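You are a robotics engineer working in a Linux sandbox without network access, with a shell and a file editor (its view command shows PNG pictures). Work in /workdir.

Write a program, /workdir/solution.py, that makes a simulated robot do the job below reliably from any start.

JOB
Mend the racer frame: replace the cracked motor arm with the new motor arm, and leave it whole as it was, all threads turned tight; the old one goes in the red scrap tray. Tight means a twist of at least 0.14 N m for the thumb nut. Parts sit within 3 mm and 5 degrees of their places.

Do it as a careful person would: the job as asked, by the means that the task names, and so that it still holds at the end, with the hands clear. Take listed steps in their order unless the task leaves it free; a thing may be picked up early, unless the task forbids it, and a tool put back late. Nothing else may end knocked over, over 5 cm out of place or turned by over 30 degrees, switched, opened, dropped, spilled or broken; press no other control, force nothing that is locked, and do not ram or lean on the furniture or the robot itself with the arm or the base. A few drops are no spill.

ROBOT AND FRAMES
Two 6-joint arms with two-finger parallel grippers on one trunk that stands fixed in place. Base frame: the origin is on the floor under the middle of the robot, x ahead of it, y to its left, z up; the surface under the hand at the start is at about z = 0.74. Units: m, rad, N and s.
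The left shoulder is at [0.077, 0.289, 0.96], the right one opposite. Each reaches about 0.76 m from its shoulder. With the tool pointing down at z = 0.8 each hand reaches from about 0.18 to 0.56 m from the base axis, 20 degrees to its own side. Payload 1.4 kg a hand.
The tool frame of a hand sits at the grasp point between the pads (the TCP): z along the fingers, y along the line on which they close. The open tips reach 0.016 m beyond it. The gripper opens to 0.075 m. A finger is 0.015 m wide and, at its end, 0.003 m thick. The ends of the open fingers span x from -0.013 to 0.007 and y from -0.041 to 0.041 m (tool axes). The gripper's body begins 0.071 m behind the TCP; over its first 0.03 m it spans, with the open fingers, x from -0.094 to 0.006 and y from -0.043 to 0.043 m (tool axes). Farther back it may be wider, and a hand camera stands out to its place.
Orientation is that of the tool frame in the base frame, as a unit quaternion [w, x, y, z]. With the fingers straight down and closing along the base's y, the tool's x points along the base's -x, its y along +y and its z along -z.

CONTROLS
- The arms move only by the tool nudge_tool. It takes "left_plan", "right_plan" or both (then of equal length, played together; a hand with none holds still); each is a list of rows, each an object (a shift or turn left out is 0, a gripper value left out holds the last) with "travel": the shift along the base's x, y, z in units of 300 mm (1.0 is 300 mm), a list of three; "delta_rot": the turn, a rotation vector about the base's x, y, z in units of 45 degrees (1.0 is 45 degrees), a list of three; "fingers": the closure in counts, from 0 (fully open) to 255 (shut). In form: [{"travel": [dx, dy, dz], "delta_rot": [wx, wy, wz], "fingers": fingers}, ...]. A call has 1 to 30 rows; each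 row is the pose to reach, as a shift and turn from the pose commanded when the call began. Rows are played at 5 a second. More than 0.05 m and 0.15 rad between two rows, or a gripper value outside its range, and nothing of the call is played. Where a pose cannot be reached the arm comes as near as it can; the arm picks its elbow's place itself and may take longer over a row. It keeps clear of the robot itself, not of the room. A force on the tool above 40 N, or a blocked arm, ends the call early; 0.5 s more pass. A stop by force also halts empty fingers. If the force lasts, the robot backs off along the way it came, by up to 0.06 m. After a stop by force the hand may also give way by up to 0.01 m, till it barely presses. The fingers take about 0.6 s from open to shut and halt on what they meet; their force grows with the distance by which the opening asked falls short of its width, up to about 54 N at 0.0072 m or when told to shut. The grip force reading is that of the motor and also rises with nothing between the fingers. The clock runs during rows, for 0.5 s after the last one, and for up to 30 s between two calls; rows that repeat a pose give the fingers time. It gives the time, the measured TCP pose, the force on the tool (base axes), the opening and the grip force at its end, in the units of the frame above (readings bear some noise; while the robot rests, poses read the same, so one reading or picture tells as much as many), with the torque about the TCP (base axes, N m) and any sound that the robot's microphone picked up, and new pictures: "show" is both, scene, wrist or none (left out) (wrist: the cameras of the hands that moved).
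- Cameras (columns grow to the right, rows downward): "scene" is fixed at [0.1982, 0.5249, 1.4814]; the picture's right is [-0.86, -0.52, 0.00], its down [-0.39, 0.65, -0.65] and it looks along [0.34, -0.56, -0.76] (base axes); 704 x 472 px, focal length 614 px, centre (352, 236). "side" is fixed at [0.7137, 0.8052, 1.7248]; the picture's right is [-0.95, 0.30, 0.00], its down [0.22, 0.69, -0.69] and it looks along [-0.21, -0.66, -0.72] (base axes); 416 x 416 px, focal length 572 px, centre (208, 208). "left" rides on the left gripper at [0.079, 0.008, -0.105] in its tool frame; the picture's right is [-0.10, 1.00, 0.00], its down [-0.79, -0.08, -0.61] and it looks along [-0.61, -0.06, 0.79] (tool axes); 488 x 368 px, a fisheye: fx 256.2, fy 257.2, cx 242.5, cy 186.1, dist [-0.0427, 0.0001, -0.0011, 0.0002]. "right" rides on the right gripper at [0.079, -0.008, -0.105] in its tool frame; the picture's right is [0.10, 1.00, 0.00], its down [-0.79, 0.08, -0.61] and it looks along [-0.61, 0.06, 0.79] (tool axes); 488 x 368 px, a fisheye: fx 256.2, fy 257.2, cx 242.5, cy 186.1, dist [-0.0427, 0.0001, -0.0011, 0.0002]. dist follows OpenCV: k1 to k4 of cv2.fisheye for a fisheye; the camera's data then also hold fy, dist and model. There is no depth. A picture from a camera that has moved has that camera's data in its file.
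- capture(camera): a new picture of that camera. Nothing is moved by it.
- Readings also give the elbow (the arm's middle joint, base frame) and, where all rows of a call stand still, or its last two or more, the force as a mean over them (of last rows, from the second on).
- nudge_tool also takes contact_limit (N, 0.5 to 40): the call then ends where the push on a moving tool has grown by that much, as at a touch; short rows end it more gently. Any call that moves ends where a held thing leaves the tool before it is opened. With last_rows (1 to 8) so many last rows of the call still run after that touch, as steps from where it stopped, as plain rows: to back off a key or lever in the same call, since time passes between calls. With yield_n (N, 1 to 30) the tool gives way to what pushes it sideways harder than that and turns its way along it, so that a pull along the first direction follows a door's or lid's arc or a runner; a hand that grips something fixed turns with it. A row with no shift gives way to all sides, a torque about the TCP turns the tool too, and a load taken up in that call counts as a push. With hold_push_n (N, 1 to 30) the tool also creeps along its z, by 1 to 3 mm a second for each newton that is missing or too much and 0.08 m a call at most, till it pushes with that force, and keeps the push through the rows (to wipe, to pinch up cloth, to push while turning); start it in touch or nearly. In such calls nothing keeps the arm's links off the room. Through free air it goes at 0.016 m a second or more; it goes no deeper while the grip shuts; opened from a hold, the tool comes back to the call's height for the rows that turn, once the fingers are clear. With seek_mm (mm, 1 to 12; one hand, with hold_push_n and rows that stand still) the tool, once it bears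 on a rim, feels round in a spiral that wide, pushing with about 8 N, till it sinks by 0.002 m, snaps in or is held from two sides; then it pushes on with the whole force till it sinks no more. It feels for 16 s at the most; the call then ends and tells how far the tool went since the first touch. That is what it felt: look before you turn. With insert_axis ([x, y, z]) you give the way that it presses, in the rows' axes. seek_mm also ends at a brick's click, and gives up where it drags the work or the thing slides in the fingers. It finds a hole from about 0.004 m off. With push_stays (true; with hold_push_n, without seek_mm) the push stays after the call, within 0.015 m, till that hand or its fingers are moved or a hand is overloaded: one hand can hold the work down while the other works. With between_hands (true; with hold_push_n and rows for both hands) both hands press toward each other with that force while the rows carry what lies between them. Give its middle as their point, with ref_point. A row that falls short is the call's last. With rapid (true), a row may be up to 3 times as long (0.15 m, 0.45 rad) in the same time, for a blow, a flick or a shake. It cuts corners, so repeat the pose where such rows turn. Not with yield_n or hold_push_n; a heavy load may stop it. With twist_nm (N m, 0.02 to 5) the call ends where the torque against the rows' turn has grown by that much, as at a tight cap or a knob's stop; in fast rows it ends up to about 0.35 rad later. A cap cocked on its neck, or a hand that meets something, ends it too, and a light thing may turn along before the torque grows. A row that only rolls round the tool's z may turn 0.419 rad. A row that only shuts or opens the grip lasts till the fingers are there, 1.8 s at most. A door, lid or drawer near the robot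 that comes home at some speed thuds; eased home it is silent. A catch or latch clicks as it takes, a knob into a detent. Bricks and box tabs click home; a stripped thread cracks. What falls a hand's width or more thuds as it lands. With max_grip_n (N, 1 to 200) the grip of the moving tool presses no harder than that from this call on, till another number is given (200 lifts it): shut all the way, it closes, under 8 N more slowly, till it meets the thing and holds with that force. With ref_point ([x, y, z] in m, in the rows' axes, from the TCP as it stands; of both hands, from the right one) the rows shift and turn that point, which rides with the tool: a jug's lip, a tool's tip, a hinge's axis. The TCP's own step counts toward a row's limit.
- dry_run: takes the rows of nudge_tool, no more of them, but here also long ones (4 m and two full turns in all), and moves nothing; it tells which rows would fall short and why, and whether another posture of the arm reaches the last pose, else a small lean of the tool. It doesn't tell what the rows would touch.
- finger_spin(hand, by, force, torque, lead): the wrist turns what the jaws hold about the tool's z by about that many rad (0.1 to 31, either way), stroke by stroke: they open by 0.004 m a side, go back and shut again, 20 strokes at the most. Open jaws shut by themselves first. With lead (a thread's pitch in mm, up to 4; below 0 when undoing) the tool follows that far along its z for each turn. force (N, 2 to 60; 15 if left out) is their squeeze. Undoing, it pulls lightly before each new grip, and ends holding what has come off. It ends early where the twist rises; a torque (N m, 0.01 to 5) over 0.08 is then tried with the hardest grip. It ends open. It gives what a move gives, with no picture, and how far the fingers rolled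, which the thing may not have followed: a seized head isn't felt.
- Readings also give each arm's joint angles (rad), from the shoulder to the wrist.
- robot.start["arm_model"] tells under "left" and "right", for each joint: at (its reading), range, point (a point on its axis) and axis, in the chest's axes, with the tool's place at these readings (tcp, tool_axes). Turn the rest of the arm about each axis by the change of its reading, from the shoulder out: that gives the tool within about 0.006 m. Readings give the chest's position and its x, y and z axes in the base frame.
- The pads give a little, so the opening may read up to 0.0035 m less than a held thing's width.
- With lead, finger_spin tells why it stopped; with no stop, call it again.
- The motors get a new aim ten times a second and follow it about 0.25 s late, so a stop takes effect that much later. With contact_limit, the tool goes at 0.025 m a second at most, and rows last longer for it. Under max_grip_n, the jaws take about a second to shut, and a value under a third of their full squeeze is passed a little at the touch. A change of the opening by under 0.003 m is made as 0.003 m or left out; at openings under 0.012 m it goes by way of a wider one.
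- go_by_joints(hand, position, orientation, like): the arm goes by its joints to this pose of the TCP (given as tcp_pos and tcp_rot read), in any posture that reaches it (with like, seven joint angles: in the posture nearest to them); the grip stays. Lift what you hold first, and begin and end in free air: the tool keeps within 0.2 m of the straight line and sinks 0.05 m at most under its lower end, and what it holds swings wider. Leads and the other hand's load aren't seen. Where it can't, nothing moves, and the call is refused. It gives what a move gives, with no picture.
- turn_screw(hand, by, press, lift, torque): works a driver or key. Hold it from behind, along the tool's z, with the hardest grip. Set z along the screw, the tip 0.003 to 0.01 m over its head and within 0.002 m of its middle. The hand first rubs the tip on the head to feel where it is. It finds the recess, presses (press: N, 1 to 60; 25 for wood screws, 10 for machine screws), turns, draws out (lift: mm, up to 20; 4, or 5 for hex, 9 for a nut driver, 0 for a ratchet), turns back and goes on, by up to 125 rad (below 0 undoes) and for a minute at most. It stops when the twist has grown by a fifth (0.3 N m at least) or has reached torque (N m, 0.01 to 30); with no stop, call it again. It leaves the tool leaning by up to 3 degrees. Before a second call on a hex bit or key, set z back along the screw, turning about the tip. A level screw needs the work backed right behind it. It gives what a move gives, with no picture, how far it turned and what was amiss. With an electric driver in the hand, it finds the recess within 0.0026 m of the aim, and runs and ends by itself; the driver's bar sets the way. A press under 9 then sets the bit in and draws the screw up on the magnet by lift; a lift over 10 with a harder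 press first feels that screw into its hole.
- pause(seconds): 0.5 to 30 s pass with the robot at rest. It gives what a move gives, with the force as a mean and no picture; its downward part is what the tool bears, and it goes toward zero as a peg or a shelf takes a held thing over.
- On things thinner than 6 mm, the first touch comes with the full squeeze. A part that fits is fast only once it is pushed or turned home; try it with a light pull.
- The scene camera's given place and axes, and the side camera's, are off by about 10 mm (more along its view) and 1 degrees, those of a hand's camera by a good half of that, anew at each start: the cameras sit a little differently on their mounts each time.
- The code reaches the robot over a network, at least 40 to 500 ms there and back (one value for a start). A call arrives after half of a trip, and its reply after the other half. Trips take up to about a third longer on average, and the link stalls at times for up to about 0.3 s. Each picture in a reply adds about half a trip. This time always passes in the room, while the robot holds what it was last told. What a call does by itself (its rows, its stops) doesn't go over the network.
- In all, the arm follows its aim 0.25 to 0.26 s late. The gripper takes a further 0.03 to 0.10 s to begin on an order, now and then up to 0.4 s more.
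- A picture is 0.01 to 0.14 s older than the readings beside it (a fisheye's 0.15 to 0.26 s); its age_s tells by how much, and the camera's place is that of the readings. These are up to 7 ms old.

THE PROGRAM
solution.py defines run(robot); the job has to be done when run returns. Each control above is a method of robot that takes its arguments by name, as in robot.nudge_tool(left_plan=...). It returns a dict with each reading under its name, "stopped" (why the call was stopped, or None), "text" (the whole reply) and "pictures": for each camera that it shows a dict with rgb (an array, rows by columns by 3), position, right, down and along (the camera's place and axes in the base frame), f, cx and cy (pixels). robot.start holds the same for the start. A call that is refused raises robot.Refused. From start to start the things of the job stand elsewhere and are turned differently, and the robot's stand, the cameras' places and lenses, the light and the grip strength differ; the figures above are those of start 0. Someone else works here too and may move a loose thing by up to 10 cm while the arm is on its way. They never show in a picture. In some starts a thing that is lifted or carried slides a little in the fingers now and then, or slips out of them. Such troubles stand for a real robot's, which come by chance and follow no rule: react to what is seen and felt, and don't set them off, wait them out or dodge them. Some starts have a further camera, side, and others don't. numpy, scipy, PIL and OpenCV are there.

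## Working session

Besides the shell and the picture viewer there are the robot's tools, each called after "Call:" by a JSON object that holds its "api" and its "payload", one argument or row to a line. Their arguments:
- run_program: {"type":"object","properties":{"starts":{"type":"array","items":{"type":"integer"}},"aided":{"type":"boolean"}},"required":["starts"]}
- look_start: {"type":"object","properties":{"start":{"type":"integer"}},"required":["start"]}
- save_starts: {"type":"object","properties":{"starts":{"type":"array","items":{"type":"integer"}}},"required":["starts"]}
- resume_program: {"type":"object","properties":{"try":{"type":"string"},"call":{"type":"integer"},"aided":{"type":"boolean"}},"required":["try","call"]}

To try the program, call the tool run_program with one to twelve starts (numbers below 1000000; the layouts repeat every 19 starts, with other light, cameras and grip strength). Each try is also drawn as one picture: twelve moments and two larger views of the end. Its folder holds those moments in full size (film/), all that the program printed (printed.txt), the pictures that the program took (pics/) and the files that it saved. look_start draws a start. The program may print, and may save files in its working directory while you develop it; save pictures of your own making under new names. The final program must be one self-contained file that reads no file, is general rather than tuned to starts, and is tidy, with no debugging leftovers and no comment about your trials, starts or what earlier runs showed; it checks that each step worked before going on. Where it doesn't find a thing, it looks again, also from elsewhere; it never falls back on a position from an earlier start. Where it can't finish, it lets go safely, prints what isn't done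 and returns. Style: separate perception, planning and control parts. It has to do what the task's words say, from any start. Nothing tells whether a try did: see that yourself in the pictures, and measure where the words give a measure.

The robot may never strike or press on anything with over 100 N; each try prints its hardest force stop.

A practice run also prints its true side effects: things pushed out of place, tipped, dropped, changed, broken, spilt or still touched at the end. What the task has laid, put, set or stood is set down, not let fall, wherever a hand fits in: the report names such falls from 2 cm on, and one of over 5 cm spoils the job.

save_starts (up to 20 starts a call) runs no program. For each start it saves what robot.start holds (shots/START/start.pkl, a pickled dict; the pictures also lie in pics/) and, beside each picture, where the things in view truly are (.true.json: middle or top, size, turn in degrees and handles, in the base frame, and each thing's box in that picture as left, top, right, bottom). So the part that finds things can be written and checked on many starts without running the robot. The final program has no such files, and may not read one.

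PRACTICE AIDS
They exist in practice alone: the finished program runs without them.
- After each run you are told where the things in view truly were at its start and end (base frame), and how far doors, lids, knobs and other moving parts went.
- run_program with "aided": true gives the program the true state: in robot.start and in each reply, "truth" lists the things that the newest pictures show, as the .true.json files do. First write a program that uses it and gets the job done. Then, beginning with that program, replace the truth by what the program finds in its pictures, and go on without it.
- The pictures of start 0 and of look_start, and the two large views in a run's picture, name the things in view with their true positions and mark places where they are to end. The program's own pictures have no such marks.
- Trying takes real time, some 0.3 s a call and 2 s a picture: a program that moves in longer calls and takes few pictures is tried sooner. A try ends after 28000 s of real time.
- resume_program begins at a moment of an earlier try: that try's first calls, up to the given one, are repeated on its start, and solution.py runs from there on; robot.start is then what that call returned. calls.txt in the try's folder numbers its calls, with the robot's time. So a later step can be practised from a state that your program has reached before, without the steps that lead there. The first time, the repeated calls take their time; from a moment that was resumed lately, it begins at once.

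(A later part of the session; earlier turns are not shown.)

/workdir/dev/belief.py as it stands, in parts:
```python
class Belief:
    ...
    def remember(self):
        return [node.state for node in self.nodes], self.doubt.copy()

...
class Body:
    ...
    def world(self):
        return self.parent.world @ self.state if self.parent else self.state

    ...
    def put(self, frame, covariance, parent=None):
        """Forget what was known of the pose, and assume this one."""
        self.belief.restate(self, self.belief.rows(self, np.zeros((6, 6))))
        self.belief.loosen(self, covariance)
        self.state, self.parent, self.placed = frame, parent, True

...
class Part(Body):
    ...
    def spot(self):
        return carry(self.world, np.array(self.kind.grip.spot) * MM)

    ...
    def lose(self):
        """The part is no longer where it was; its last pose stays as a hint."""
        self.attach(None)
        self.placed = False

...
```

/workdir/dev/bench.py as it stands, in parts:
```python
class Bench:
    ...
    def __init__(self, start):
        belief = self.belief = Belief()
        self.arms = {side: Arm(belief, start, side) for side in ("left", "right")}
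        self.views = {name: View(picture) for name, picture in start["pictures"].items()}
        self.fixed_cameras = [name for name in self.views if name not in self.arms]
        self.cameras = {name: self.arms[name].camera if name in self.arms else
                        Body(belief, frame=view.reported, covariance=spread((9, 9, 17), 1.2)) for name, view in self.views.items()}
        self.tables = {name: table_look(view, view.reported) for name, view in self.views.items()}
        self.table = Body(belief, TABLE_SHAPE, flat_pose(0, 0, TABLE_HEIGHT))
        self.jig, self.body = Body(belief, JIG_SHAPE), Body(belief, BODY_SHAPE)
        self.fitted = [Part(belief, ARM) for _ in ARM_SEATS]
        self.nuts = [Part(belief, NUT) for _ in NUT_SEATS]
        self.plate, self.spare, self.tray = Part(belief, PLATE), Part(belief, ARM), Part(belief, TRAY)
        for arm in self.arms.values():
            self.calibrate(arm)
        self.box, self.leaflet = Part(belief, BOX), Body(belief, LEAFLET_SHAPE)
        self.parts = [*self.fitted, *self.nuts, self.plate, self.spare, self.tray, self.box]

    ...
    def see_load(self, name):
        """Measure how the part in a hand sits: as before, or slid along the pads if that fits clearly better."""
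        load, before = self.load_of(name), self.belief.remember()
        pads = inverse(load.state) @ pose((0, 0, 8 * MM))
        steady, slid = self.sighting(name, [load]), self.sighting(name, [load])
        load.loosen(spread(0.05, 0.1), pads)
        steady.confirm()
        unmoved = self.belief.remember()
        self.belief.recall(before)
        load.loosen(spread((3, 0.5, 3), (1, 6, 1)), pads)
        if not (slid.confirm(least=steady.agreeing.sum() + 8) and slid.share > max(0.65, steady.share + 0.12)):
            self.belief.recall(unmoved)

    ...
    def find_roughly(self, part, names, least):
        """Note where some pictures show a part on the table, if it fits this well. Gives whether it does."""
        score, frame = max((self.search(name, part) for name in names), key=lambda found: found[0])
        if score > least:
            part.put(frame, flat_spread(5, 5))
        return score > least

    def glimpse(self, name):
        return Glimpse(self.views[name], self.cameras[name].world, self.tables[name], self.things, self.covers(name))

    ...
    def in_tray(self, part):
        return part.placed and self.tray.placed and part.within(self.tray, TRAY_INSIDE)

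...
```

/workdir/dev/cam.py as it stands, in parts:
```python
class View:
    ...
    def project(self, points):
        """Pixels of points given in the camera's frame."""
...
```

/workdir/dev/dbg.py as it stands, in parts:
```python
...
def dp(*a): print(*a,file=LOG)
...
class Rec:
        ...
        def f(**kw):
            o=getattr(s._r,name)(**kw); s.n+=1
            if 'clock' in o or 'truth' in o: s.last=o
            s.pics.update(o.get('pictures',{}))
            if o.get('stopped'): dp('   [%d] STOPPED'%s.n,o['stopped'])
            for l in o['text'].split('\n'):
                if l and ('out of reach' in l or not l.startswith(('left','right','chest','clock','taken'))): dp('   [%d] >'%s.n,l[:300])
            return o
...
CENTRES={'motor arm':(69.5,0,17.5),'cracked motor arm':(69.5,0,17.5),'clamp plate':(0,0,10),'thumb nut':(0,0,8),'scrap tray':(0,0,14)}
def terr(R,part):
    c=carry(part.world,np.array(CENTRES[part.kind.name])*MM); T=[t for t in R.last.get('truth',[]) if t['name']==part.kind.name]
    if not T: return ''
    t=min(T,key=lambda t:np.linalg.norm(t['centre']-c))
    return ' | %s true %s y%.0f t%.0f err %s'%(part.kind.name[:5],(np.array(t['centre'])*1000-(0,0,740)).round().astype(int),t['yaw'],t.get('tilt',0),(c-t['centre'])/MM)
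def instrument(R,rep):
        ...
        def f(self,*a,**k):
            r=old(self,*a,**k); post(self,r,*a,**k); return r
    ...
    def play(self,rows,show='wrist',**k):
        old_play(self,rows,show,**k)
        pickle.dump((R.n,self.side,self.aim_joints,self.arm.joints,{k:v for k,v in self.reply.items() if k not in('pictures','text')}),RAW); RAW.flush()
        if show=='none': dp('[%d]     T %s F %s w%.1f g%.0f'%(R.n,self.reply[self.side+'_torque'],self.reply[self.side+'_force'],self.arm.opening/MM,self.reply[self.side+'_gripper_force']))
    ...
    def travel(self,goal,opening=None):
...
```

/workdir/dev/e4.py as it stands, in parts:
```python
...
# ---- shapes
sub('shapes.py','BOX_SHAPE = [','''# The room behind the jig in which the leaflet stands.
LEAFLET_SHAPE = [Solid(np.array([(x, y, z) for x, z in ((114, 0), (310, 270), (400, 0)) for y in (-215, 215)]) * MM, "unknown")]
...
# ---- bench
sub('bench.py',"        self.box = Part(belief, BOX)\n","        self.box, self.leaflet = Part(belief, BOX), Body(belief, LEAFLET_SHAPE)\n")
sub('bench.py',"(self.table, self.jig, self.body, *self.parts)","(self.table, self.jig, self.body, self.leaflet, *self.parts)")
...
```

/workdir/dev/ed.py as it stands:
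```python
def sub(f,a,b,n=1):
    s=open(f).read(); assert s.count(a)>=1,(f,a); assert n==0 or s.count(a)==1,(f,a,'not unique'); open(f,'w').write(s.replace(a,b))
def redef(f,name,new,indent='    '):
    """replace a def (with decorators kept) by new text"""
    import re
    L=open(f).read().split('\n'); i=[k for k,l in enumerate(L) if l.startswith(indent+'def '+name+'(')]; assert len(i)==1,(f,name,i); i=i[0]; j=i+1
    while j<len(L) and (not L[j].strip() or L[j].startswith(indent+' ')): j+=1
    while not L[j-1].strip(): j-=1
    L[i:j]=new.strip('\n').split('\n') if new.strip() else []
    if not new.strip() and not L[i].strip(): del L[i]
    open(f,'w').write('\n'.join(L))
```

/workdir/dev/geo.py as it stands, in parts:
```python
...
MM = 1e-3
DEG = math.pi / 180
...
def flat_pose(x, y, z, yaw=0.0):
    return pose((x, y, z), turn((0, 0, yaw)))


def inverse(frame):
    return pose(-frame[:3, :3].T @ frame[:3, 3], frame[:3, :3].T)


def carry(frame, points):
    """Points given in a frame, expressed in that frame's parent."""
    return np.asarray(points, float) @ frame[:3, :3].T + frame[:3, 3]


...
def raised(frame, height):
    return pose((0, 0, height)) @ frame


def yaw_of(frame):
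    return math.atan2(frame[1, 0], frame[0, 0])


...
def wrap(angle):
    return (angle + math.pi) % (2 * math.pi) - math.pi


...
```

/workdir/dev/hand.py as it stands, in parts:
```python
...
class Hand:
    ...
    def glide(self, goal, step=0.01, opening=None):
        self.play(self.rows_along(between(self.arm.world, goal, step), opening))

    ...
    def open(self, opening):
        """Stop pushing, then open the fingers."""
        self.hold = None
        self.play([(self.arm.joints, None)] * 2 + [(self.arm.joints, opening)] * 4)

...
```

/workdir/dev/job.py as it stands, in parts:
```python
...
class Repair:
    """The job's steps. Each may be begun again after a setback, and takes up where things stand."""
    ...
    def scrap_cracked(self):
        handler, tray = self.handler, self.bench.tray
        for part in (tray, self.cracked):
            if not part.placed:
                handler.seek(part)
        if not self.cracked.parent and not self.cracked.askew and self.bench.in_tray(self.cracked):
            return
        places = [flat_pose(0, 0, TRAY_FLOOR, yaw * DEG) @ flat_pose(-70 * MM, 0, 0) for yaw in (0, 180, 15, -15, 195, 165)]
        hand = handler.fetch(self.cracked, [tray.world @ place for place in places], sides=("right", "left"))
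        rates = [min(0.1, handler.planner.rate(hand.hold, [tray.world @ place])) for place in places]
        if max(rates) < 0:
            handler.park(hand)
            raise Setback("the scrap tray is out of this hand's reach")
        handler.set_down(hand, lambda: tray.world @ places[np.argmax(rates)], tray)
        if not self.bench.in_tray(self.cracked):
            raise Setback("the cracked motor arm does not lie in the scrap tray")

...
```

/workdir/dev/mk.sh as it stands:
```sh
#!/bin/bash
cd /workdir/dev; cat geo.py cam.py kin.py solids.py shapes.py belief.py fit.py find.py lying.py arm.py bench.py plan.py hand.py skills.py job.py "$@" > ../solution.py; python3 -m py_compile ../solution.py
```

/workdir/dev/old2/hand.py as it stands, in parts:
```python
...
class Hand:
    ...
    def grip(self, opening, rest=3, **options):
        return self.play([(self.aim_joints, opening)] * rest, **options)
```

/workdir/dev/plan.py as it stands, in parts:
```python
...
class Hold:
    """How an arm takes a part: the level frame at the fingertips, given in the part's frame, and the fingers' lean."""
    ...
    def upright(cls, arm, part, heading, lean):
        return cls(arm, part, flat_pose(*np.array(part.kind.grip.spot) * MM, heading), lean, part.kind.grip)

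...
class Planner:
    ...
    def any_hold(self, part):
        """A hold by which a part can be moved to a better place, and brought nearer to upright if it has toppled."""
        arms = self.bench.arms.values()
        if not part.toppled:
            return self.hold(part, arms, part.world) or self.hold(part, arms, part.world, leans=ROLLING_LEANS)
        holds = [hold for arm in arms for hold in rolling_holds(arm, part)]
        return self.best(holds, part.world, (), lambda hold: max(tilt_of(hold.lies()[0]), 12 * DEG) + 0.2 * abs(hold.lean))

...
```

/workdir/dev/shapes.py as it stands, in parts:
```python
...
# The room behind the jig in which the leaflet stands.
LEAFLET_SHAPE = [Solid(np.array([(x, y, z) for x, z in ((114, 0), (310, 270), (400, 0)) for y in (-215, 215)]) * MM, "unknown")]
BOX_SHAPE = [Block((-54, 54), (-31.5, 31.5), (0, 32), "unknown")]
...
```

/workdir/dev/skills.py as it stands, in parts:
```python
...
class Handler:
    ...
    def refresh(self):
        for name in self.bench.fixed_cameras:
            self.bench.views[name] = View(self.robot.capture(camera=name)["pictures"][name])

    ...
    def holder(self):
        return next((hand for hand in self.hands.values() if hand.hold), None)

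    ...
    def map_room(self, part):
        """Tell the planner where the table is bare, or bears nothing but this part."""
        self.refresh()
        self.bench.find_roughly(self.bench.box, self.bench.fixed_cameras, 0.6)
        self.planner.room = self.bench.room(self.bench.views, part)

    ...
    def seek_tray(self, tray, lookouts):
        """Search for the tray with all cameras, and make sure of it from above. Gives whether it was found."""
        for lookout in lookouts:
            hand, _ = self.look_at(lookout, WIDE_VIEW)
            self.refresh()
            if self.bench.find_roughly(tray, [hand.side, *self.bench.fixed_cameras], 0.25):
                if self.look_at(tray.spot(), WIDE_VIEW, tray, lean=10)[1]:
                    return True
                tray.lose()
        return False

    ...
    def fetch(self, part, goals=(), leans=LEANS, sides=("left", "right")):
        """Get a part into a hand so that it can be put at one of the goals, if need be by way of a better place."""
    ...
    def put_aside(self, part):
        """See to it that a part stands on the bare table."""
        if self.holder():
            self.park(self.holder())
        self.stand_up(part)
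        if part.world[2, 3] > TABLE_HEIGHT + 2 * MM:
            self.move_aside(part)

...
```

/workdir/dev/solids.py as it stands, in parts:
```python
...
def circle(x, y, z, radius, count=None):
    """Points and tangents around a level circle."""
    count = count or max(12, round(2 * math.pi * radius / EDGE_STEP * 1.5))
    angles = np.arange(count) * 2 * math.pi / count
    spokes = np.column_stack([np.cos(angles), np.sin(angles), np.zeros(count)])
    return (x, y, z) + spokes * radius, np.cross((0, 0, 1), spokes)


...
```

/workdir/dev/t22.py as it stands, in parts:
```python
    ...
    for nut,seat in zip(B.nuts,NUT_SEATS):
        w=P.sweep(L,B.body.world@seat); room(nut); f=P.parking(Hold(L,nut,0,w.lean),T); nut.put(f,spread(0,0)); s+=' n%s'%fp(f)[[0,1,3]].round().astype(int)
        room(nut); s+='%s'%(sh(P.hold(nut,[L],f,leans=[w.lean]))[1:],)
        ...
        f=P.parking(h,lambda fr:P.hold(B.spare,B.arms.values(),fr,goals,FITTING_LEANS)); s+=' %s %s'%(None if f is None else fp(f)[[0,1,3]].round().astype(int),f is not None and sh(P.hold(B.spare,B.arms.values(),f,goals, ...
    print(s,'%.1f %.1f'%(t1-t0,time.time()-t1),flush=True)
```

```bash
cd /workdir/dev; cat > e5.py <<'E'
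from ed import *
sub('shapes.py',"((114, 0), (310, 270), (400, 0)) for y in (-215, 215)","((114, 0), (245, 270), (320, 0)) for y in (-222, 205)")
sub('bench.py',"""self.belief.remember()
        part.put(flat_pose(*carry(frame, core)""","""self.belief.remember()
        if part.kind.symmetry == 2 and abs(wrap(yaw_of(frame) - yaw_of(part.world))) > 90 * DEG:
            frame = frame @ flat_pose(0, 0, 0, math.pi)
        part.put(flat_pose(*carry(frame, core)""")
sub('job.py',"""        if not self.cracked.parent and not self.cracked.askew and self.bench.in_tray(self.cracked):
""","""        if not self.cracked.parent and self.bench.in_tray(self.cracked) and not handler.planner.any_hold(self.cracked):
""")
sub('t22.py',"Hold(L,nut","Hold.upright(L,nut")
sub('t22.py',"    print(s,","    ok=B.find_roughly(B.box,B.fixed_cameras,0.6); s+=' box %s %s'%(ok,ok and (fp(B.box.world)-fp(B.jig.world))[[0,1,3]].round().astype(int))\n    if n==3:\n        im=B.views['scene'].rgb[:,:,::-1].astype(np.uint8).copy()\n        for p in B.views['scene'].project(carry(inverse(B.cameras['scene'].world)@B.leaflet.world,LEAFLET_SHAPE[0].corners)): cv2.circle(im,tuple(int(v) for v in p),4,(0,0,255),-1)\n        cv2.imwrite('/workdir/v/s.png',cv2.resize(im,None,fx=.6,fy=.6))\n    print(s,")
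E
python3 e5.py; python3 t22.py 2>&1 | sed 's/  */ /g; s/\. / /g' | cut -c1-230
```

```text
0 jig [538 50.] new [444 330 -70]/-74.0 n[384 12 0](0, 10) n[384 144 0](0, 35) plate ('l', 0, 30) [372 -60 -30] crk ('r', 180, 20) new None via ('l', 0, 10) [528 312 -90] ('l', 180, 30) box True [-220 28 85] 4.3 5.5
1 jig [479 147.] new [369 429 -25]/-18.0 n[468 48 0](0, 10) n[336 144 0](0, 10) plate ('l', 0, 10) [528 300 0] crk ('r', 180, 30) new None via ('l', 0, 10) [288 96 -30] ('r', 180, 20) box True [-215 15 85] 4.7 2.1
2 jig [537 148.] new [ 498 483 -135]/-127.0 n[516 288 0](0, 10) n[384 84 0](0, 30) plate ('l', 0, 20) [516 348 0] crk ('r', 180, 30) new ('l', 180, 10) box True [-219 29 85] 4.3 1.9
3 jig [487 153.] new [ 543 408 -105]/-107.0 n[444 312 0](0, 10) n[336 120 0](0, 10) plate ('l', 0, 10) [324 300 0] crk ('r', 180, 30) new ('l', 180, 10) box True [-217 21 85] 4.8 1.9
4 jig [538 151.] new [597 375 170]/166.0 n[384 144 0](0, 10) n[528 312 0](0, 35) plate ('l', 0, 20) [408 312 0] crk ('r', 180, 30) new ('l', 180, 10) box True [-217 14 85] 4.5 1.9
5 jig [536 147.] new [372 453 -5]/-8.0 n[528 300 0](0, 10) n[384 108 0](0, 30) plate ('l', 0, 20) [408 300 0] crk ('r', 180, 30) new None via ('l', 0, 10) [312 72 -30] ('r', 180, 30) box True [-218 33 85] 4.5 2.1
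6 jig [477 98.] new [525 312 105]/104.0 n[480 252 0](0, 10) n[324 36 0](0, 10) plate ('l', 0, 10) [360 252 0] crk ('r', 180, 20) new ('l', 180, 10) box True [-219 16 85] 4.4 1.9
7 jig [542 52.] new [495 192 40]/44.0 n[396 24 0](0, 10) n[396 156 0](0, 35) plate ('l', 0, 30) [372 -60 -30] crk ('r', 180, 20) new None via ('l', 0, 10) [240 -60 -30] ('r', 180, 20) box True [-215 20 85] 4.5 16.1
8 jig [538 52.] new [ 510 339 -150]/-145.0 n[528 204 0](0, 10) n[384 0 0](0, 35) plate ('l', 0, 30) [408 204 0] crk ('r', 180, 20) new ('l', 180, 30) box True [-220 32 85] 4.2 1.9
9 jig [490 200.] new [351 402 -20]/-22.0 n[528 360 0](0, 10) n[336 144 0](0, 10) plate ('l', 0, 10) [312 84 -30] crk ('r', 180, 30) new None via ('l', 0, 10) [348 312 -90] ('l', 180, 10) box True [-220 28 85] 3.9 4.1
10 jig [487 51.] new [219 213 60]/63.0 n[492 204 0](0, 10) n[336 0 0](0, 25) plate ('l', 0, 10) [372 204 0] crk ('r', 180, 10) new None via ('l', 0, -10) [240 -24 -30] ('r', 180, 10) box True [-220 33 85] 4.6 2.6
11 jig [534 99.] new [ 468 414 -135]/-131.0 n[528 252 0](0, 10) n[384 60 0](0, 35) plate ('l', 0, 20) [408 252 0] crk ('r', 180, 30) new ('l', 180, 10) box True [-219 30 85] 4.6 1.9
12 jig [487 100.] new [393 333 175]/179.0 n[468 252 0](0, 10) n[336 48 0](0, 15) plate ('l', 0, 10) [348 252 0] crk ('r', 180, 20) new ('l', 180, 10) box True [-217 29 85] 4.2 1.7
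13 jig [540 101.] new [486 528 -65]/-68.0 n[528 252 0](0, 10) n[384 36 0](0, 30) plate ('l', 0, 20) [408 252 0] crk ('r', 180, 30) new ('l', 180, 20) box True [-216 28 85] 4.0 1.8
14 jig [483 200.] new [477 327 110]/116.0 n[336 168 0](0, 10) n[528 372 0](0, 10) plate ('l', 0, 10) [336 360 0] crk ('r', 180, 30) new ('l', 180, 10) box True [-216 22 80] 4.1 1.8
15 jig [484 149.] new [468 405 -55]/-53.0 n[480 276 0](0, 10) n[420 300 0](0, 10) plate ('l', 0, 10) [336 132 -90] crk ('r', 180, 30) new None via ('l', 0, 10) [252 48 -30] ('r', 180, 20) box True [-217 46 85] 4.2 2.2
16 jig [484 45.] new [ 570 321 -115]/-112.0 n[456 204 0](0, 10) n[336 24 0](0, 25) plate ('l', 0, 10) [336 204 0] crk ('r', 180, 10) new ('l', 180, 10) box True [-217 18 85] 4.0 1.8
17 jig [536 102.] new [525 246 150]/148.0 n[384 48 0](0, 10) n[384 204 0](0, 35) plate ('l', 0, 20) [360 -12 -30] crk ('r', 180, 30) new ('l', 180, 10) box True [-221 27 85] 3.9 1.8
18 jig [488 38.] new [ 612 405 -130]/-124.0 n[492 192 0](0, 10) n[420 192 0](0, 30) plate ('l', 0, 20) [492 252 0] crk ('r', 180, 10) new ('l', 180, 20) box True [-215 28 85] 4.2 1.8
```

View /workdir/v/s.png

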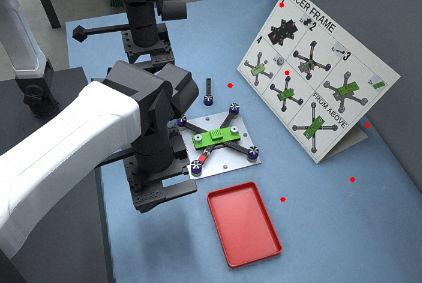

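```bash
cd /workdir/dev; cat > e6.py <<'E'
from ed import *
sub('bench.py',"""if it fits this well. Gives whether it does.\"\"\"""","""if it fits this well. Gives how well it does.\"\"\"""")
sub('bench.py',"        return score > least\n","        return score\n")
sub('skills.py',"self.bench.fixed_cameras], 0.25):","self.bench.fixed_cameras], 0.25) > 0.25:")
sub('skills.py',"        self.bench.find_roughly(self.bench.box, self.bench.fixed_cameras, 0.6)\n","        self.bench.follow_box()\n")
sub('bench.py',"    def glimpse(self",'''    def follow_box(self):
        """Take the receiver box's place from the fixed cameras, unless they have had a clearly better view of it."""
        self.box_fit = max(self.box_fit, self.find_roughly(self.box, self.fixed_cameras, 0.93 * self.box_fit))

    def glimpse(self''')
sub('bench.py',"        self.parts = [*self.fitted","        self.box_fit = 0.6\n        self.parts = [*self.fitted")
sub('t22.py',"ok=B.find_roughly(B.box,B.fixed_cameras,0.6);","ok=B.find_roughly(B.box,B.fixed_cameras,0.6)>0.6;")
E
python3 e6.py; cat > x2.py <<'E'
def run(robot):
    R=Rec(robot); pickle.dump(robot.start,open('start.pkl','wb')); R.pics.update(R.start['pictures'])
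    rep=Repair(R); instrument(R,rep); H=rep.handler; B=rep.bench; num=int(os.getcwd().split('start')[-1]); rng=np.random.default_rng(num)
    def tries(name,f,n=4):
        for _ in range(n):
            try: f(); return True
            except (Setback,robot.Refused) as e: dp('[%d] SETBACK'%R.n,e); print('  [%d] %s:'%(R.n,name),e)
        return False
    def truth(part):
        H.refresh(); T=[t for t in R.last['truth'] if t['name']==part.kind.name and not any(np.linalg.norm(carry(p.world,np.array(CENTRES[p.kind.name])*MM)-t['centre'])<0.015 for p in B.parts if p is not part and p.placed and p.kind is part.kind)]
        return ' '.join('%s t%d'%(((np.array(t['centre'])-B.jig.world[:3,3])/MM).round().astype(int),t.get('tilt',0)) for t in T)
    steps=rep.steps(); tries('survey',rep.survey); tries('nut',steps[1][1])
    for part in ORDER(B,num):
        if not tries('fetch',lambda: H.fetch(part)): return
        hand=H.holder(); spot=B.jig.world[:3,3]+(rng.uniform(-0.16,0.05),rng.uniform(-0.06,0.17),0)
        goal=hand.arm.world.copy(); goal[:2,3]=spot[:2]
        try:
            hand.travel(goal); hand.glide(raised(hand.arm.world,-rng.uniform(0,0.02)))
            hand.hold=None; part.lose(); hand.play([(hand.aim_joints,(part.kind.grip.width+10)*MM)]*8)
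        except Setback as e: print('  real',e)
        n0=R.n; s=truth(part); dp('[%d] ==== DROPPED'%R.n,part.kind.name,s); t0=time.process_time()
        ok=tries('recover',lambda: H.put_aside(part))
        print('%s %s [%d..%d] %s -> %s cpu %d'%('ok' if ok else 'FAIL',part.kind.name[:5],n0,R.n,s,terr(R,part)[9:],time.process_time()-t0))
        if not ok: return
ORDER=lambda B,num: [B.nuts[0],B.spare,B.nuts[0]] if num%2 else [B.spare,B.nuts[0],B.spare]
E
./mk.sh dv.py dbg.py x2.py
```

```text
(no output)
```

Call:
{"api": "run_program", "payload": {
  "starts": [138,139,140,141,142,143],
  "aided": true
}}

```text
start 138: the program ran to its end; ended at 717 s after 175 calls; force stops 0; side effects: none; picture: runs/024_start138/film.png
truly, at the start (base frame, m): motor arm middle [0.579, 0.101, 0.78], turned -45.0 degrees; motor arm middle [0.579, 0.199, 0.78], turned 45.0 degrees; motor arm middle [0.481, 0.199, 0.78], turned 135.0 degrees; motor arm middle [0.444, 0.439, 0.757], turned -8.0 degrees; clamp plate middle [0.53, 0.15, 0.779], turned -90.0 degrees; thumb nut middle [0.478, 0.15, 0.781], turned -90.0 degrees; thumb nut middle [0.582, 0.15, 0.781], turned -90.0 degrees; cracked motor arm middle [0.481, 0.101, 0.78], turned -135.0 degrees; red scrap tray top [0.52, -0.1, 0.744], turned -90.0 degrees; receiver box middle [0.315, 0.17, 0.755], turned -96.0 degrees; racer body middle [0.53, 0.15, 0.763], turned -90.0 degrees; scrap tray middle [0.52, -0.1, 0.754], turned -90.0 degrees
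truly, at the end (base frame, m): motor arm middle [0.579, 0.101, 0.78], turned -45.0 degrees; motor arm middle [0.578, 0.2, 0.78], turned 47.0 degrees; motor arm middle [0.48, 0.198, 0.78], turned 136.0 degrees; motor arm middle [0.51, 0.083, 0.77], turned -28.0 degrees; clamp plate middle [0.53, 0.15, 0.779], turned -89.0 degrees; thumb nut middle [0.567, 0.286, 0.748], turned -89.0 degrees; thumb nut middle [0.582, 0.15, 0.781], turned -89.0 degrees; cracked motor arm middle [0.481, 0.1, 0.78], turned -134.0 degrees; red scrap tray top [0.52, -0.1, 0.744], turned -90.0 degrees; racer body middle [0.53, 0.15, 0.763], turned -89.0 degrees; scrap tray middle [0.52, -0.1, 0.754], turned -90.0 degrees; receiver box middle [0.315, 0.17, 0.755], turned -96.0 degrees; leaflet middle [0.833, 0.207, 0.873], turned -96.0 degrees
ok motor [63..72] [-34 139  17] t0 -> true [497 287  17] y8 t0 err [-0.9  1.6  0.5] cpu 25
  [83] fetch: the thumb nut was not where it was expected
  [92] fetch: the fingers did not get around the thumb nut
ok thumb [112..121] [ 36 138   8] t0 -> true [567 286   8] y-89 t0 err [2.  0.2 0. ] cpu 10
  [148] recover: the motor arm cannot be reached
  [157] recover: the motor arm cannot be reached
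  [166] recover: the motor arm cannot be reached
  [175] recover: the motor arm cannot be reached
FAIL motor [137..175] [-21 -64  30] t92 -> true [510  83  30] y-28 t92 err [ 0.7 -4.1 -0.7] cpu 123

start 139: the program ran to its end; ended at 1190 s after 276 calls; force stops 0; side effects: none; picture: runs/024_start139/film.png
truly, at the start (base frame, m): motor arm middle [0.529, 0.051, 0.78], turned -45.0 degrees; motor arm middle [0.529, 0.149, 0.78], turned 45.0 degrees; motor arm middle [0.431, 0.149, 0.78], turned 135.0 degrees; motor arm middle [0.506, 0.384, 0.757], turned 104.0 degrees; clamp plate middle [0.48, 0.1, 0.779], turned -90.0 degrees; thumb nut middle [0.428, 0.1, 0.781], turned -90.0 degrees; thumb nut middle [0.532, 0.1, 0.781], turned -90.0 degrees; cracked motor arm middle [0.431, 0.051, 0.78], turned -135.0 degrees; red scrap tray top [0.47, -0.15, 0.744], turned -90.0 degrees; receiver box middle [0.265, 0.12, 0.755], turned -96.0 degrees; racer body middle [0.48, 0.1, 0.763], turned -90.0 degrees; scrap tray middle [0.47, -0.15, 0.754], turned -90.0 degrees
truly, at the end (base frame, m): motor arm middle [0.529, 0.051, 0.78], turned -46.0 degrees; motor arm middle [0.53, 0.149, 0.78], turned 45.0 degrees; motor arm middle [0.43, 0.149, 0.78], turned 137.0 degrees; motor arm middle [0.306, 0.263, 0.757], turned 101.0 degrees; clamp plate middle [0.481, 0.1, 0.779], turned -89.0 degrees; thumb nut middle [0.455, 0.25, 0.748], turned 122.0 degrees; thumb nut middle [0.533, 0.1, 0.781], turned -90.0 degrees; cracked motor arm middle [0.431, 0.051, 0.78], turned -134.0 degrees; red scrap tray top [0.47, -0.15, 0.744], turned -90.0 degrees; racer body middle [0.481, 0.1, 0.763], turned -90.0 degrees; receiver box middle [0.265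, 0.12, 0.755], turned -96.0 degrees; scrap tray middle [0.47, -0.15, 0.754], turned -90.0 degrees; leaflet middle [0.801, 0.045, 0.873], turned -83.0 degrees
ok thumb [59..86] [43 71 14] t0 -> true [502 251   8] y117 t0 err [-9.1  0.4  0. ] cpu 19
ok motor [100..109] [-165  166   17] t0 -> true [306 263  17] y101 t0 err [-13.    1.7   0.5] cpu 26
  [257] recover: the thumb nut was not where it was expected
ok thumb [120..276] [19 -9 57] t0 -> true [455 250   8] y122 t0 err [-9.8  2.6  0. ] cpu 177

start 140: the program ran to its end; ended at 776 s after 180 calls; force stops 0; side effects: none; picture: runs/024_start140/film.png
truly, at the start (base frame, m): motor arm middle [0.579, 0.001, 0.78], turned -45.0 degrees; motor arm middle [0.579, 0.099, 0.78], turned 45.0 degrees; motor arm middle [0.481, 0.099, 0.78], turned 135.0 degrees; motor arm middle [0.538, 0.241, 0.757], turned 44.0 degrees; clamp plate middle [0.53, 0.05, 0.779], turned -90.0 degrees; thumb nut middle [0.478, 0.05, 0.781], turned -90.0 degrees; thumb nut middle [0.582, 0.05, 0.781], turned -90.0 degrees; cracked motor arm middle [0.481, 0.001, 0.78], turned -135.0 degrees; red scrap tray top [0.52, -0.2, 0.744], turned -90.0 degrees; receiver box middle [0.315, 0.07, 0.755], turned -96.0 degrees; scrap tray middle [0.52, -0.2, 0.754], turned -90.0 degrees; racer body middle [0.53, 0.05, 0.763], turned -90.0 degrees
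truly, at the end (base frame, m): motor arm middle [0.58, 0.002, 0.78], turned -43.0 degrees; motor arm middle [0.578, 0.101, 0.78], turned 47.0 degrees; motor arm middle [0.48, 0.098, 0.78], turned 136.0 degrees; motor arm middle [0.443, 0.206, 0.757], turned -179.0 degrees; clamp plate middle [0.53, 0.05, 0.779], turned -89.0 degrees; thumb nut middle [0.422, 0.127, 0.748], turned -89.0 degrees; thumb nut middle [0.582, 0.051, 0.781], turned -89.0 degrees; cracked motor arm middle [0.481, 0.0, 0.78], turned -134.0 degrees; red scrap tray top [0.52, -0.2, 0.744], turned -90.0 degrees; racer body middle [0.53, 0.05, 0.763], turned -89.0 degrees; receiver box middle [0.315, 0.07, 0.755], turned -96.0 degrees; scrap tray middle [0.52, -0.2, 0.754], turned -90.0 degrees; leaflet middle [0.846, 0.155, 0.873], turned -86.0 degrees
  [77] recover: the fingers did not get around the motor arm
  [90] recover: the fingers did not get around the motor arm
ok motor [62..122] [ 33 -41  40] t0 [31 58 40] t0 [-67  55  40] t0 [-55 109  26] t92 -> true [412 186  17] y-175 t0 err [13.9  1.   0.5] cpu 140
ok thumb [132..141] [-124   80    8] t0 [36  4 41] t0 -> true [422 127   8] y-89 t0 err [14.1 -1.   0. ] cpu 11
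ok motor [153..180] [32 54 40] t0 [-106  -17   41] t26 -> true [443 206  17] y-179 t0 err [13.9  1.   0.5] cpu 38

start 141: the program ran to its end; ended at 1311 s after 302 calls; force stops 0; side effects: none; picture: runs/024_start141/film.png
truly, at the start (base frame, m): motor arm middle [0.579, 0.001, 0.78], turned -45.0 degrees; motor arm middle [0.579, 0.099, 0.78], turned 45.0 degrees; motor arm middle [0.481, 0.099, 0.78], turned 135.0 degrees; motor arm middle [0.437, 0.292, 0.757], turned -145.0 degrees; clamp plate middle [0.53, 0.05, 0.779], turned -90.0 degrees; thumb nut middle [0.478, 0.05, 0.781], turned -90.0 degrees; thumb nut middle [0.582, 0.05, 0.781], turned -90.0 degrees; cracked motor arm middle [0.481, 0.001, 0.78], turned -135.0 degrees; red scrap tray top [0.52, -0.2, 0.744], turned -90.0 degrees; receiver box middle [0.315, 0.07, 0.755], turned -96.0 degrees; racer body middle [0.53, 0.05, 0.763], turned -90.0 degrees; scrap tray middle [0.52, -0.2, 0.754], turned -90.0 degrees
truly, at the end (base frame, m): motor arm middle [0.579, 0.001, 0.78], turned -46.0 degrees; motor arm middle [0.579, 0.1, 0.78], turned 46.0 degrees; motor arm middle [0.481, 0.099, 0.78], turned 136.0 degrees; motor arm middle [0.404, 0.16, 0.757], turned -120.0 degrees; clamp plate middle [0.531, 0.051, 0.779], turned -90.0 degrees; thumb nut middle [0.316, -0.04, 0.75], turned -52.0 degrees; thumb nut middle [0.583, 0.05, 0.781], turned -90.0 degrees; cracked motor arm middle [0.482, 0.001, 0.78], turned -134.0 degrees; red scrap tray top [0.52, -0.2, 0.744], turned -90.0 degrees; receiver box middle [0.315, 0.07, 0.755], turned -96.0 degrees; scrap tray middle [0.52, -0.2, 0.754], turned -90.0 degrees; racer body middle [0.531, 0.05, 0.763],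 turned -90.0 degrees
ok thumb [74..83] [-12 166   8] t0 -> true [528 216   8] y-90 t0 err [11.8  3.2  0. ] cpu 9
ok motor [99..108] [-137  110   17] t0 -> true [404 160  17] y-120 t0 err [7.8 3.3 0.5] cpu 27
  [149] recover: the thumb nut does not come down
  [218] recover: row 1 steps farther than a row can; nothing moved
  [277] recover: row 1 steps farther than a row can; nothing moved
  [300] recover: the thumb nut cannot be reached
FAIL thumb [124..300] [-155    4    8] t180 -> true [316 -40  10] y-52 t54 err [-168.  -105.9    3.6] cpu 242

start 142: the program ran to its end; ended at 1409 s after 279 calls; force stops 0; side effects: none; picture: runs/024_start142/film.png
truly, at the start (base frame, m): motor arm middle [0.529, 0.151, 0.78], turned -45.0 degrees; motor arm middle [0.529, 0.249, 0.78], turned 45.0 degrees; motor arm middle [0.431, 0.249, 0.78], turned 135.0 degrees; motor arm middle [0.417, 0.37, 0.757], turned -22.0 degrees; clamp plate middle [0.48, 0.2, 0.779], turned -90.0 degrees; thumb nut middle [0.428, 0.2, 0.781], turned -90.0 degrees; thumb nut middle [0.532, 0.2, 0.781], turned -90.0 degrees; cracked motor arm middle [0.431, 0.151, 0.78], turned -135.0 degrees; red scrap tray top [0.47, -0.05, 0.744], turned -90.0 degrees; receiver box middle [0.265, 0.22, 0.755], turned -96.0 degrees; racer body middle [0.48, 0.2, 0.763], turned -90.0 degrees; scrap tray middle [0.47, -0.05, 0.754], turned -90.0 degrees; leaflet middle [0.728, 0.206, 0.873], turned -87.0 degrees
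truly, at the end (base frame, m): motor arm middle [0.528, 0.151, 0.78], turned -46.0 degrees; motor arm middle [0.528, 0.249, 0.78], turned 46.0 degrees; motor arm middle [0.43, 0.248, 0.78], turned 136.0 degrees; motor arm middle [0.475, 0.36, 0.757], turned 0.0 degrees; clamp plate middle [0.48, 0.2, 0.779], turned -89.0 degrees; thumb nut middle [0.58, 0.346, 0.748], turned -91.0 degrees; thumb nut middle [0.532, 0.201, 0.781], turned -89.0 degrees; cracked motor arm middle [0.431, 0.15, 0.78], turned -134.0 degrees; red scrap tray top [0.47, -0.05, 0.744], turned -90.0 degrees; receiver box middle [0.265, 0.22, 0.755], turned -96.0 degrees; racer body middle [0.48, 0.2, 0.763], turned -89.0 degrees; scrap tray middle [0.47, -0.05, 0.754], turned -90.0 degrees
  [50] nut: the thumb nut does not come down
ok motor [69..93] [-162  -39   34] t18 -> true [475 360  17] y0 t0 err [9.7 0.6 0.5] cpu 35
  [149] recover: row 1 steps farther than a row can; nothing moved
  [193] recover: row 1 steps farther than a row can; nothing moved
  [231] recover: row 1 steps farther than a row can; nothing moved
  [275] recover: row 1 steps farther than a row can; nothing moved
FAIL thumb [103..275] [ 39 118   8] t0 -> true [580 346   8] y-91 t0 err [-43.1 -31.2  61.9] cpu 277

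start 143: the program ran to its end; ended at 641 s after 151 calls; force stops 0; side effects: none; picture: runs/024_start143/film.png
truly, at the start (base frame, m): motor arm middle [0.529, 0.001, 0.78], turned -45.0 degrees; motor arm middle [0.529, 0.099, 0.78], turned 45.0 degrees; motor arm middle [0.431, 0.099, 0.78], turned 135.0 degrees; motor arm middle [0.246, 0.276, 0.757], turned 63.0 degrees; clamp plate middle [0.48, 0.05, 0.779], turned -90.0 degrees; thumb nut middle [0.428, 0.05, 0.781], turned -90.0 degrees; thumb nut middle [0.532, 0.05, 0.781], turned -90.0 degrees; cracked motor arm middle [0.431, 0.001, 0.78], turned -135.0 degrees; red scrap tray top [0.47, -0.2, 0.744], turned -90.0 degrees; receiver box middle [0.265, 0.07, 0.755], turned -96.0 degrees; scrap tray middle [0.47, -0.2, 0.754], turned -90.0 degrees; racer body middle [0.48, 0.05, 0.763], turned -90.0 degrees
truly, at the end (base frame, m): motor arm middle [0.53, 0.001, 0.78], turned -45.0 degrees; motor arm middle [0.528, 0.1, 0.78], turned 46.0 degrees; motor arm middle [0.43, 0.098, 0.78], turned 137.0 degrees; motor arm middle [0.487, 0.224, 0.757], turned 82.0 degrees; clamp plate middle [0.48, 0.05, 0.779], turned -89.0 degrees; thumb nut middle [0.33, -0.013, 0.748], turned -128.0 degrees; thumb nut middle [0.532, 0.05, 0.781], turned -90.0 degrees; cracked motor arm middle [0.432, -0.001, 0.78], turned -133.0 degrees; red scrap tray top [0.47, -0.2, 0.744], turned -90.0 degrees; receiver box middle [0.265, 0.07, 0.755], turned -96.0 degrees; racer body middle [0.48, 0.05, 0.763], turned -90.0 degrees; scrap tray middle [0.47, -0.2, 0.754], turned -90.0 degrees
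ok thumb [60..69] [-82 158   8] t0 -> true [408 213   8] y-98 t0 err [9.  9.6 0. ] cpu 9
ok motor [80..110] [-19  77  26] t92 -> true [487 224  17] y82 t0 err [10.   8.5  0.5] cpu 62
  [136] recover: the fingers did not get around the thumb nut
ok thumb [122..151] [-86 -36  14] t0 -> true [330 -13   8] y-128 t0 err [7.  2.5 0. ] cpu 22
```

```bash
cd /workdir/runs; f(){ awk -v a=$2 -v b=$3 'match($0,/^\[[0-9]+\]/){n=substr($0,2,RLENGTH-2)+0} n>=a&&n<=b' 024_start$1/dbg.txt | grep -E "$4" | sed 's/  */ /g; s/\. / /g' | cut -c1-${5:-150}; }; f 142 44 50 "ok|BAD|parking" 210; echo; f 142 103 149 "hunt|SETB" 110 | head -8; echo; f 141 124 218 "hunt|SETB|adopt|any_h|parking|STOP" 130 | head -16
```

```text
[44] ok tip [435.5 194.9 45 90.3] w20.8 F[ 0 1.1 -0.9] n0 51/57 !n0 50/56 racer 711/806 (crk 49/57 n1 63/64 plate 92/143) held [-52.3 0 40.5 0.4 1.3] | thumb true [428 199 48] y-7 t0 err [ 7.6 -3.7 0.5]
[45] ok tip [436.4 194.6 47.8 90.4] w20.8 F[ 1.3 -0.1 -2 ] n0 51/56 !n0 16/49 racer 751/842 (crk 51/60 n1 59/64 plate 101/146) held [-51.3 -0.1 43.3 0.4 1.5] | thumb true [428 199 51] y-7 t0 err [ 8.5 -4 0.3]
 parking [492 300 0 -89.6 0 ]
[48] ok tip [490.3 302.6 88 -0.6] w20.8 F[-2 -0.6 0.4] n0 34/38 !n0 34/38 racer 782/944 (crk 53/58 n1 54/75 plate 105/156) held [ 2 105.5 83.4 -90.2 0.2] | thumb true [481 304 88] y-97 t1 err [ 9.9 -1.5 3.4]
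[49] ok tip [490.5 302.8 15.1 -0.4] w20.8 F[-2.3 -0.4 2.3] n0 55/57 !n0 55/57 racer 460/597 (crk 5/10 plate 92/117) held [ 1.6 105.7 10.5 -89.8 0.3] | thumb true [480 303 17] y-97 t1 err [11 -0.3 1.5]
[50] ok tip [490.6 302.7 14.8 -0.4] w20.8 F[-2.6 0.1 9.1] n0 54/57 !n0 54/57 racer 495/602 (crk 7/10 plate 90/117) held [ 1.7 105.3 10.3 -89.8 0.3] | thumb true [480 303 17] y-97 t1 err [11.2 -0.4 1.3]
 parking [336 132 0 -89.6 0 ]

[108] hunt [536 314.] 0.28 0.56 [541 314 8] t11;
[111] hunt [541 314.] 0.2 0.17 [550 312 9] t51;
[114] hunt [550 310.] 0.28 0.18 [590 345 10] t147; 0.17 [490 286 15] t94; 0.16 [482 204 34] t21;
[117] hunt [590 345.] 0.2 0.15 [591 345 8] t8;
[120] hunt [490 286.] 0.2 0.12 [488 287 11] t167;
[123] hunt [482 204.] 0.2 0.22 [483 197 37] t124; 0.20 [504 194 34] t66; 0.13 [491 200 49] t56;
[126] hunt [400 310.] 0.28 0.32 [480 196 36] t117; 0.22 [388 208 10] t71; 0.15 [484 287 9] t180;
[129] hunt [388 208.] 0.2 0.10 [393 179 14] t86; 0.10 [392 193 13] t57; 0.09 [405 198 13] t90;

[129] hunt [463 56.] 0.28 0.67 [393 55 6] t177;
[132] hunt [393 55.] 0.2 0.58 [393 55 6] t177;
 adopt [392.5 55.3 15.3 2.7 176.8] | thumb true [385 54 8] y-88 t180 err [ 7.9 1.2 -0.7]
 any_hold ('right', 90, 40, 104)
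 parking [ 399 8 14.2 -146.4 104 ]
[149] SETBACK the thumb nut does not come down
 parking [ 316.6 -38 14.2 -116.4 104 ]
[159] hunt [316 -34.] 0.28 0.26 [318 -39 11] t46;
[162] hunt [318 -39.] 0.2 0.28 [318 -39 11] t49;
[166] hunt [250 -10.] 0.28 0.33 [315 -38 12] t147;
[169] hunt [400 -10.] 0.28 0.27 [319 -39 10] t51;
[173] hunt [ 250 -170.] 0.28 0.15 [ 147 -188 14] t114; 0.13 [ 147 -158 13] t116; 0.05 [ 168 -133 14] t134;
[176] hunt [ 147 -188.] 0.2 0.29 [ 151 -210 9] t98; 0.28 [ 151 -156 9] t98; 0.26 [ 151 -189 10] t97;
[179] hunt [ 400 -170.] 0.28 0.24 [ 468 -114 35] t91; 0.23 [ 488 -114 16] t66; 0.22 [ 468 -129 37] t45;
[182] hunt [ 468 -114.] 0.2 0.17 [ 484 -110 12] t63; 0.15 [ 480 -121 33] t56; 0.15 [ 486 -128 12] t60;
[185] hunt [ 488 -114.] 0.2 0.19 [ 484 -111 16] t54; 0.16 [ 469 -120 35] t73; 0.09 [ 514 -118 17] t143;
```

```bash
cd /workdir/dev; ls; wc -l geo.py cam.py kin.py solids.py shapes.py belief.py fit.py find.py lying.py arm.py bench.py plan.py hand.py skills.py job.py; cat mk.sh
```

```text
all.py
arm.py
belief.py
bench.py
cam.py
dbg.py
dv.py
e1.py
e2.py
e3.py
e4.py
e5.py
e6.py
ed.py
ev.py
fallback_023.py
find.py
fit.py
geo.py
hand.py
job.py
kin.py
lg.sh
load.py
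looks.pkl
lying.py
mk.sh
mont.py
old
old2
old3
old4
old5
old6
old7
old8
old9
opt.py
plan.py
shapes.py
skills.py
solids.py
st.py
sv.py
t22.py
t30.py
t31.py
t32.py
t33.py
t34.py
t35.py
t36.py
t37.py
t38.py
t39.py
t40.py
t41.py
t42.py
t43.py
t44.py
t45.py
t46.py
t47.py
t48.py
t49.py
t50.py
t51.py
t52.py
t53.py
t54.py
t55.py
t56.py
t57.py
t58.py
t59.py
t60.py
t61.py
t62.py
t63.py
t64.py
t65.py
t66.py
t67.py
t68.py
t69.py
tq.py
x1.py
x2.py
zp.py
zv.py
zw.py
   117 geo.py
    47 cam.py
    74 kin.py
   180 solids.py
   137 shapes.py
   144 belief.py
   104 fit.py
    70 find.py
   141 lying.py
    63 arm.py
   210 bench.py
   216 plan.py
   131 hand.py
   296 skills.py
   274 job.py
  2204 total
#!/bin/bash
cd /workdir/dev; cat geo.py cam.py kin.py solids.py shapes.py belief.py fit.py find.py lying.py arm.py bench.py plan.py hand.py skills.py job.py "$@" > ../solution.py; python3 -m py_compile ../solution.py
```

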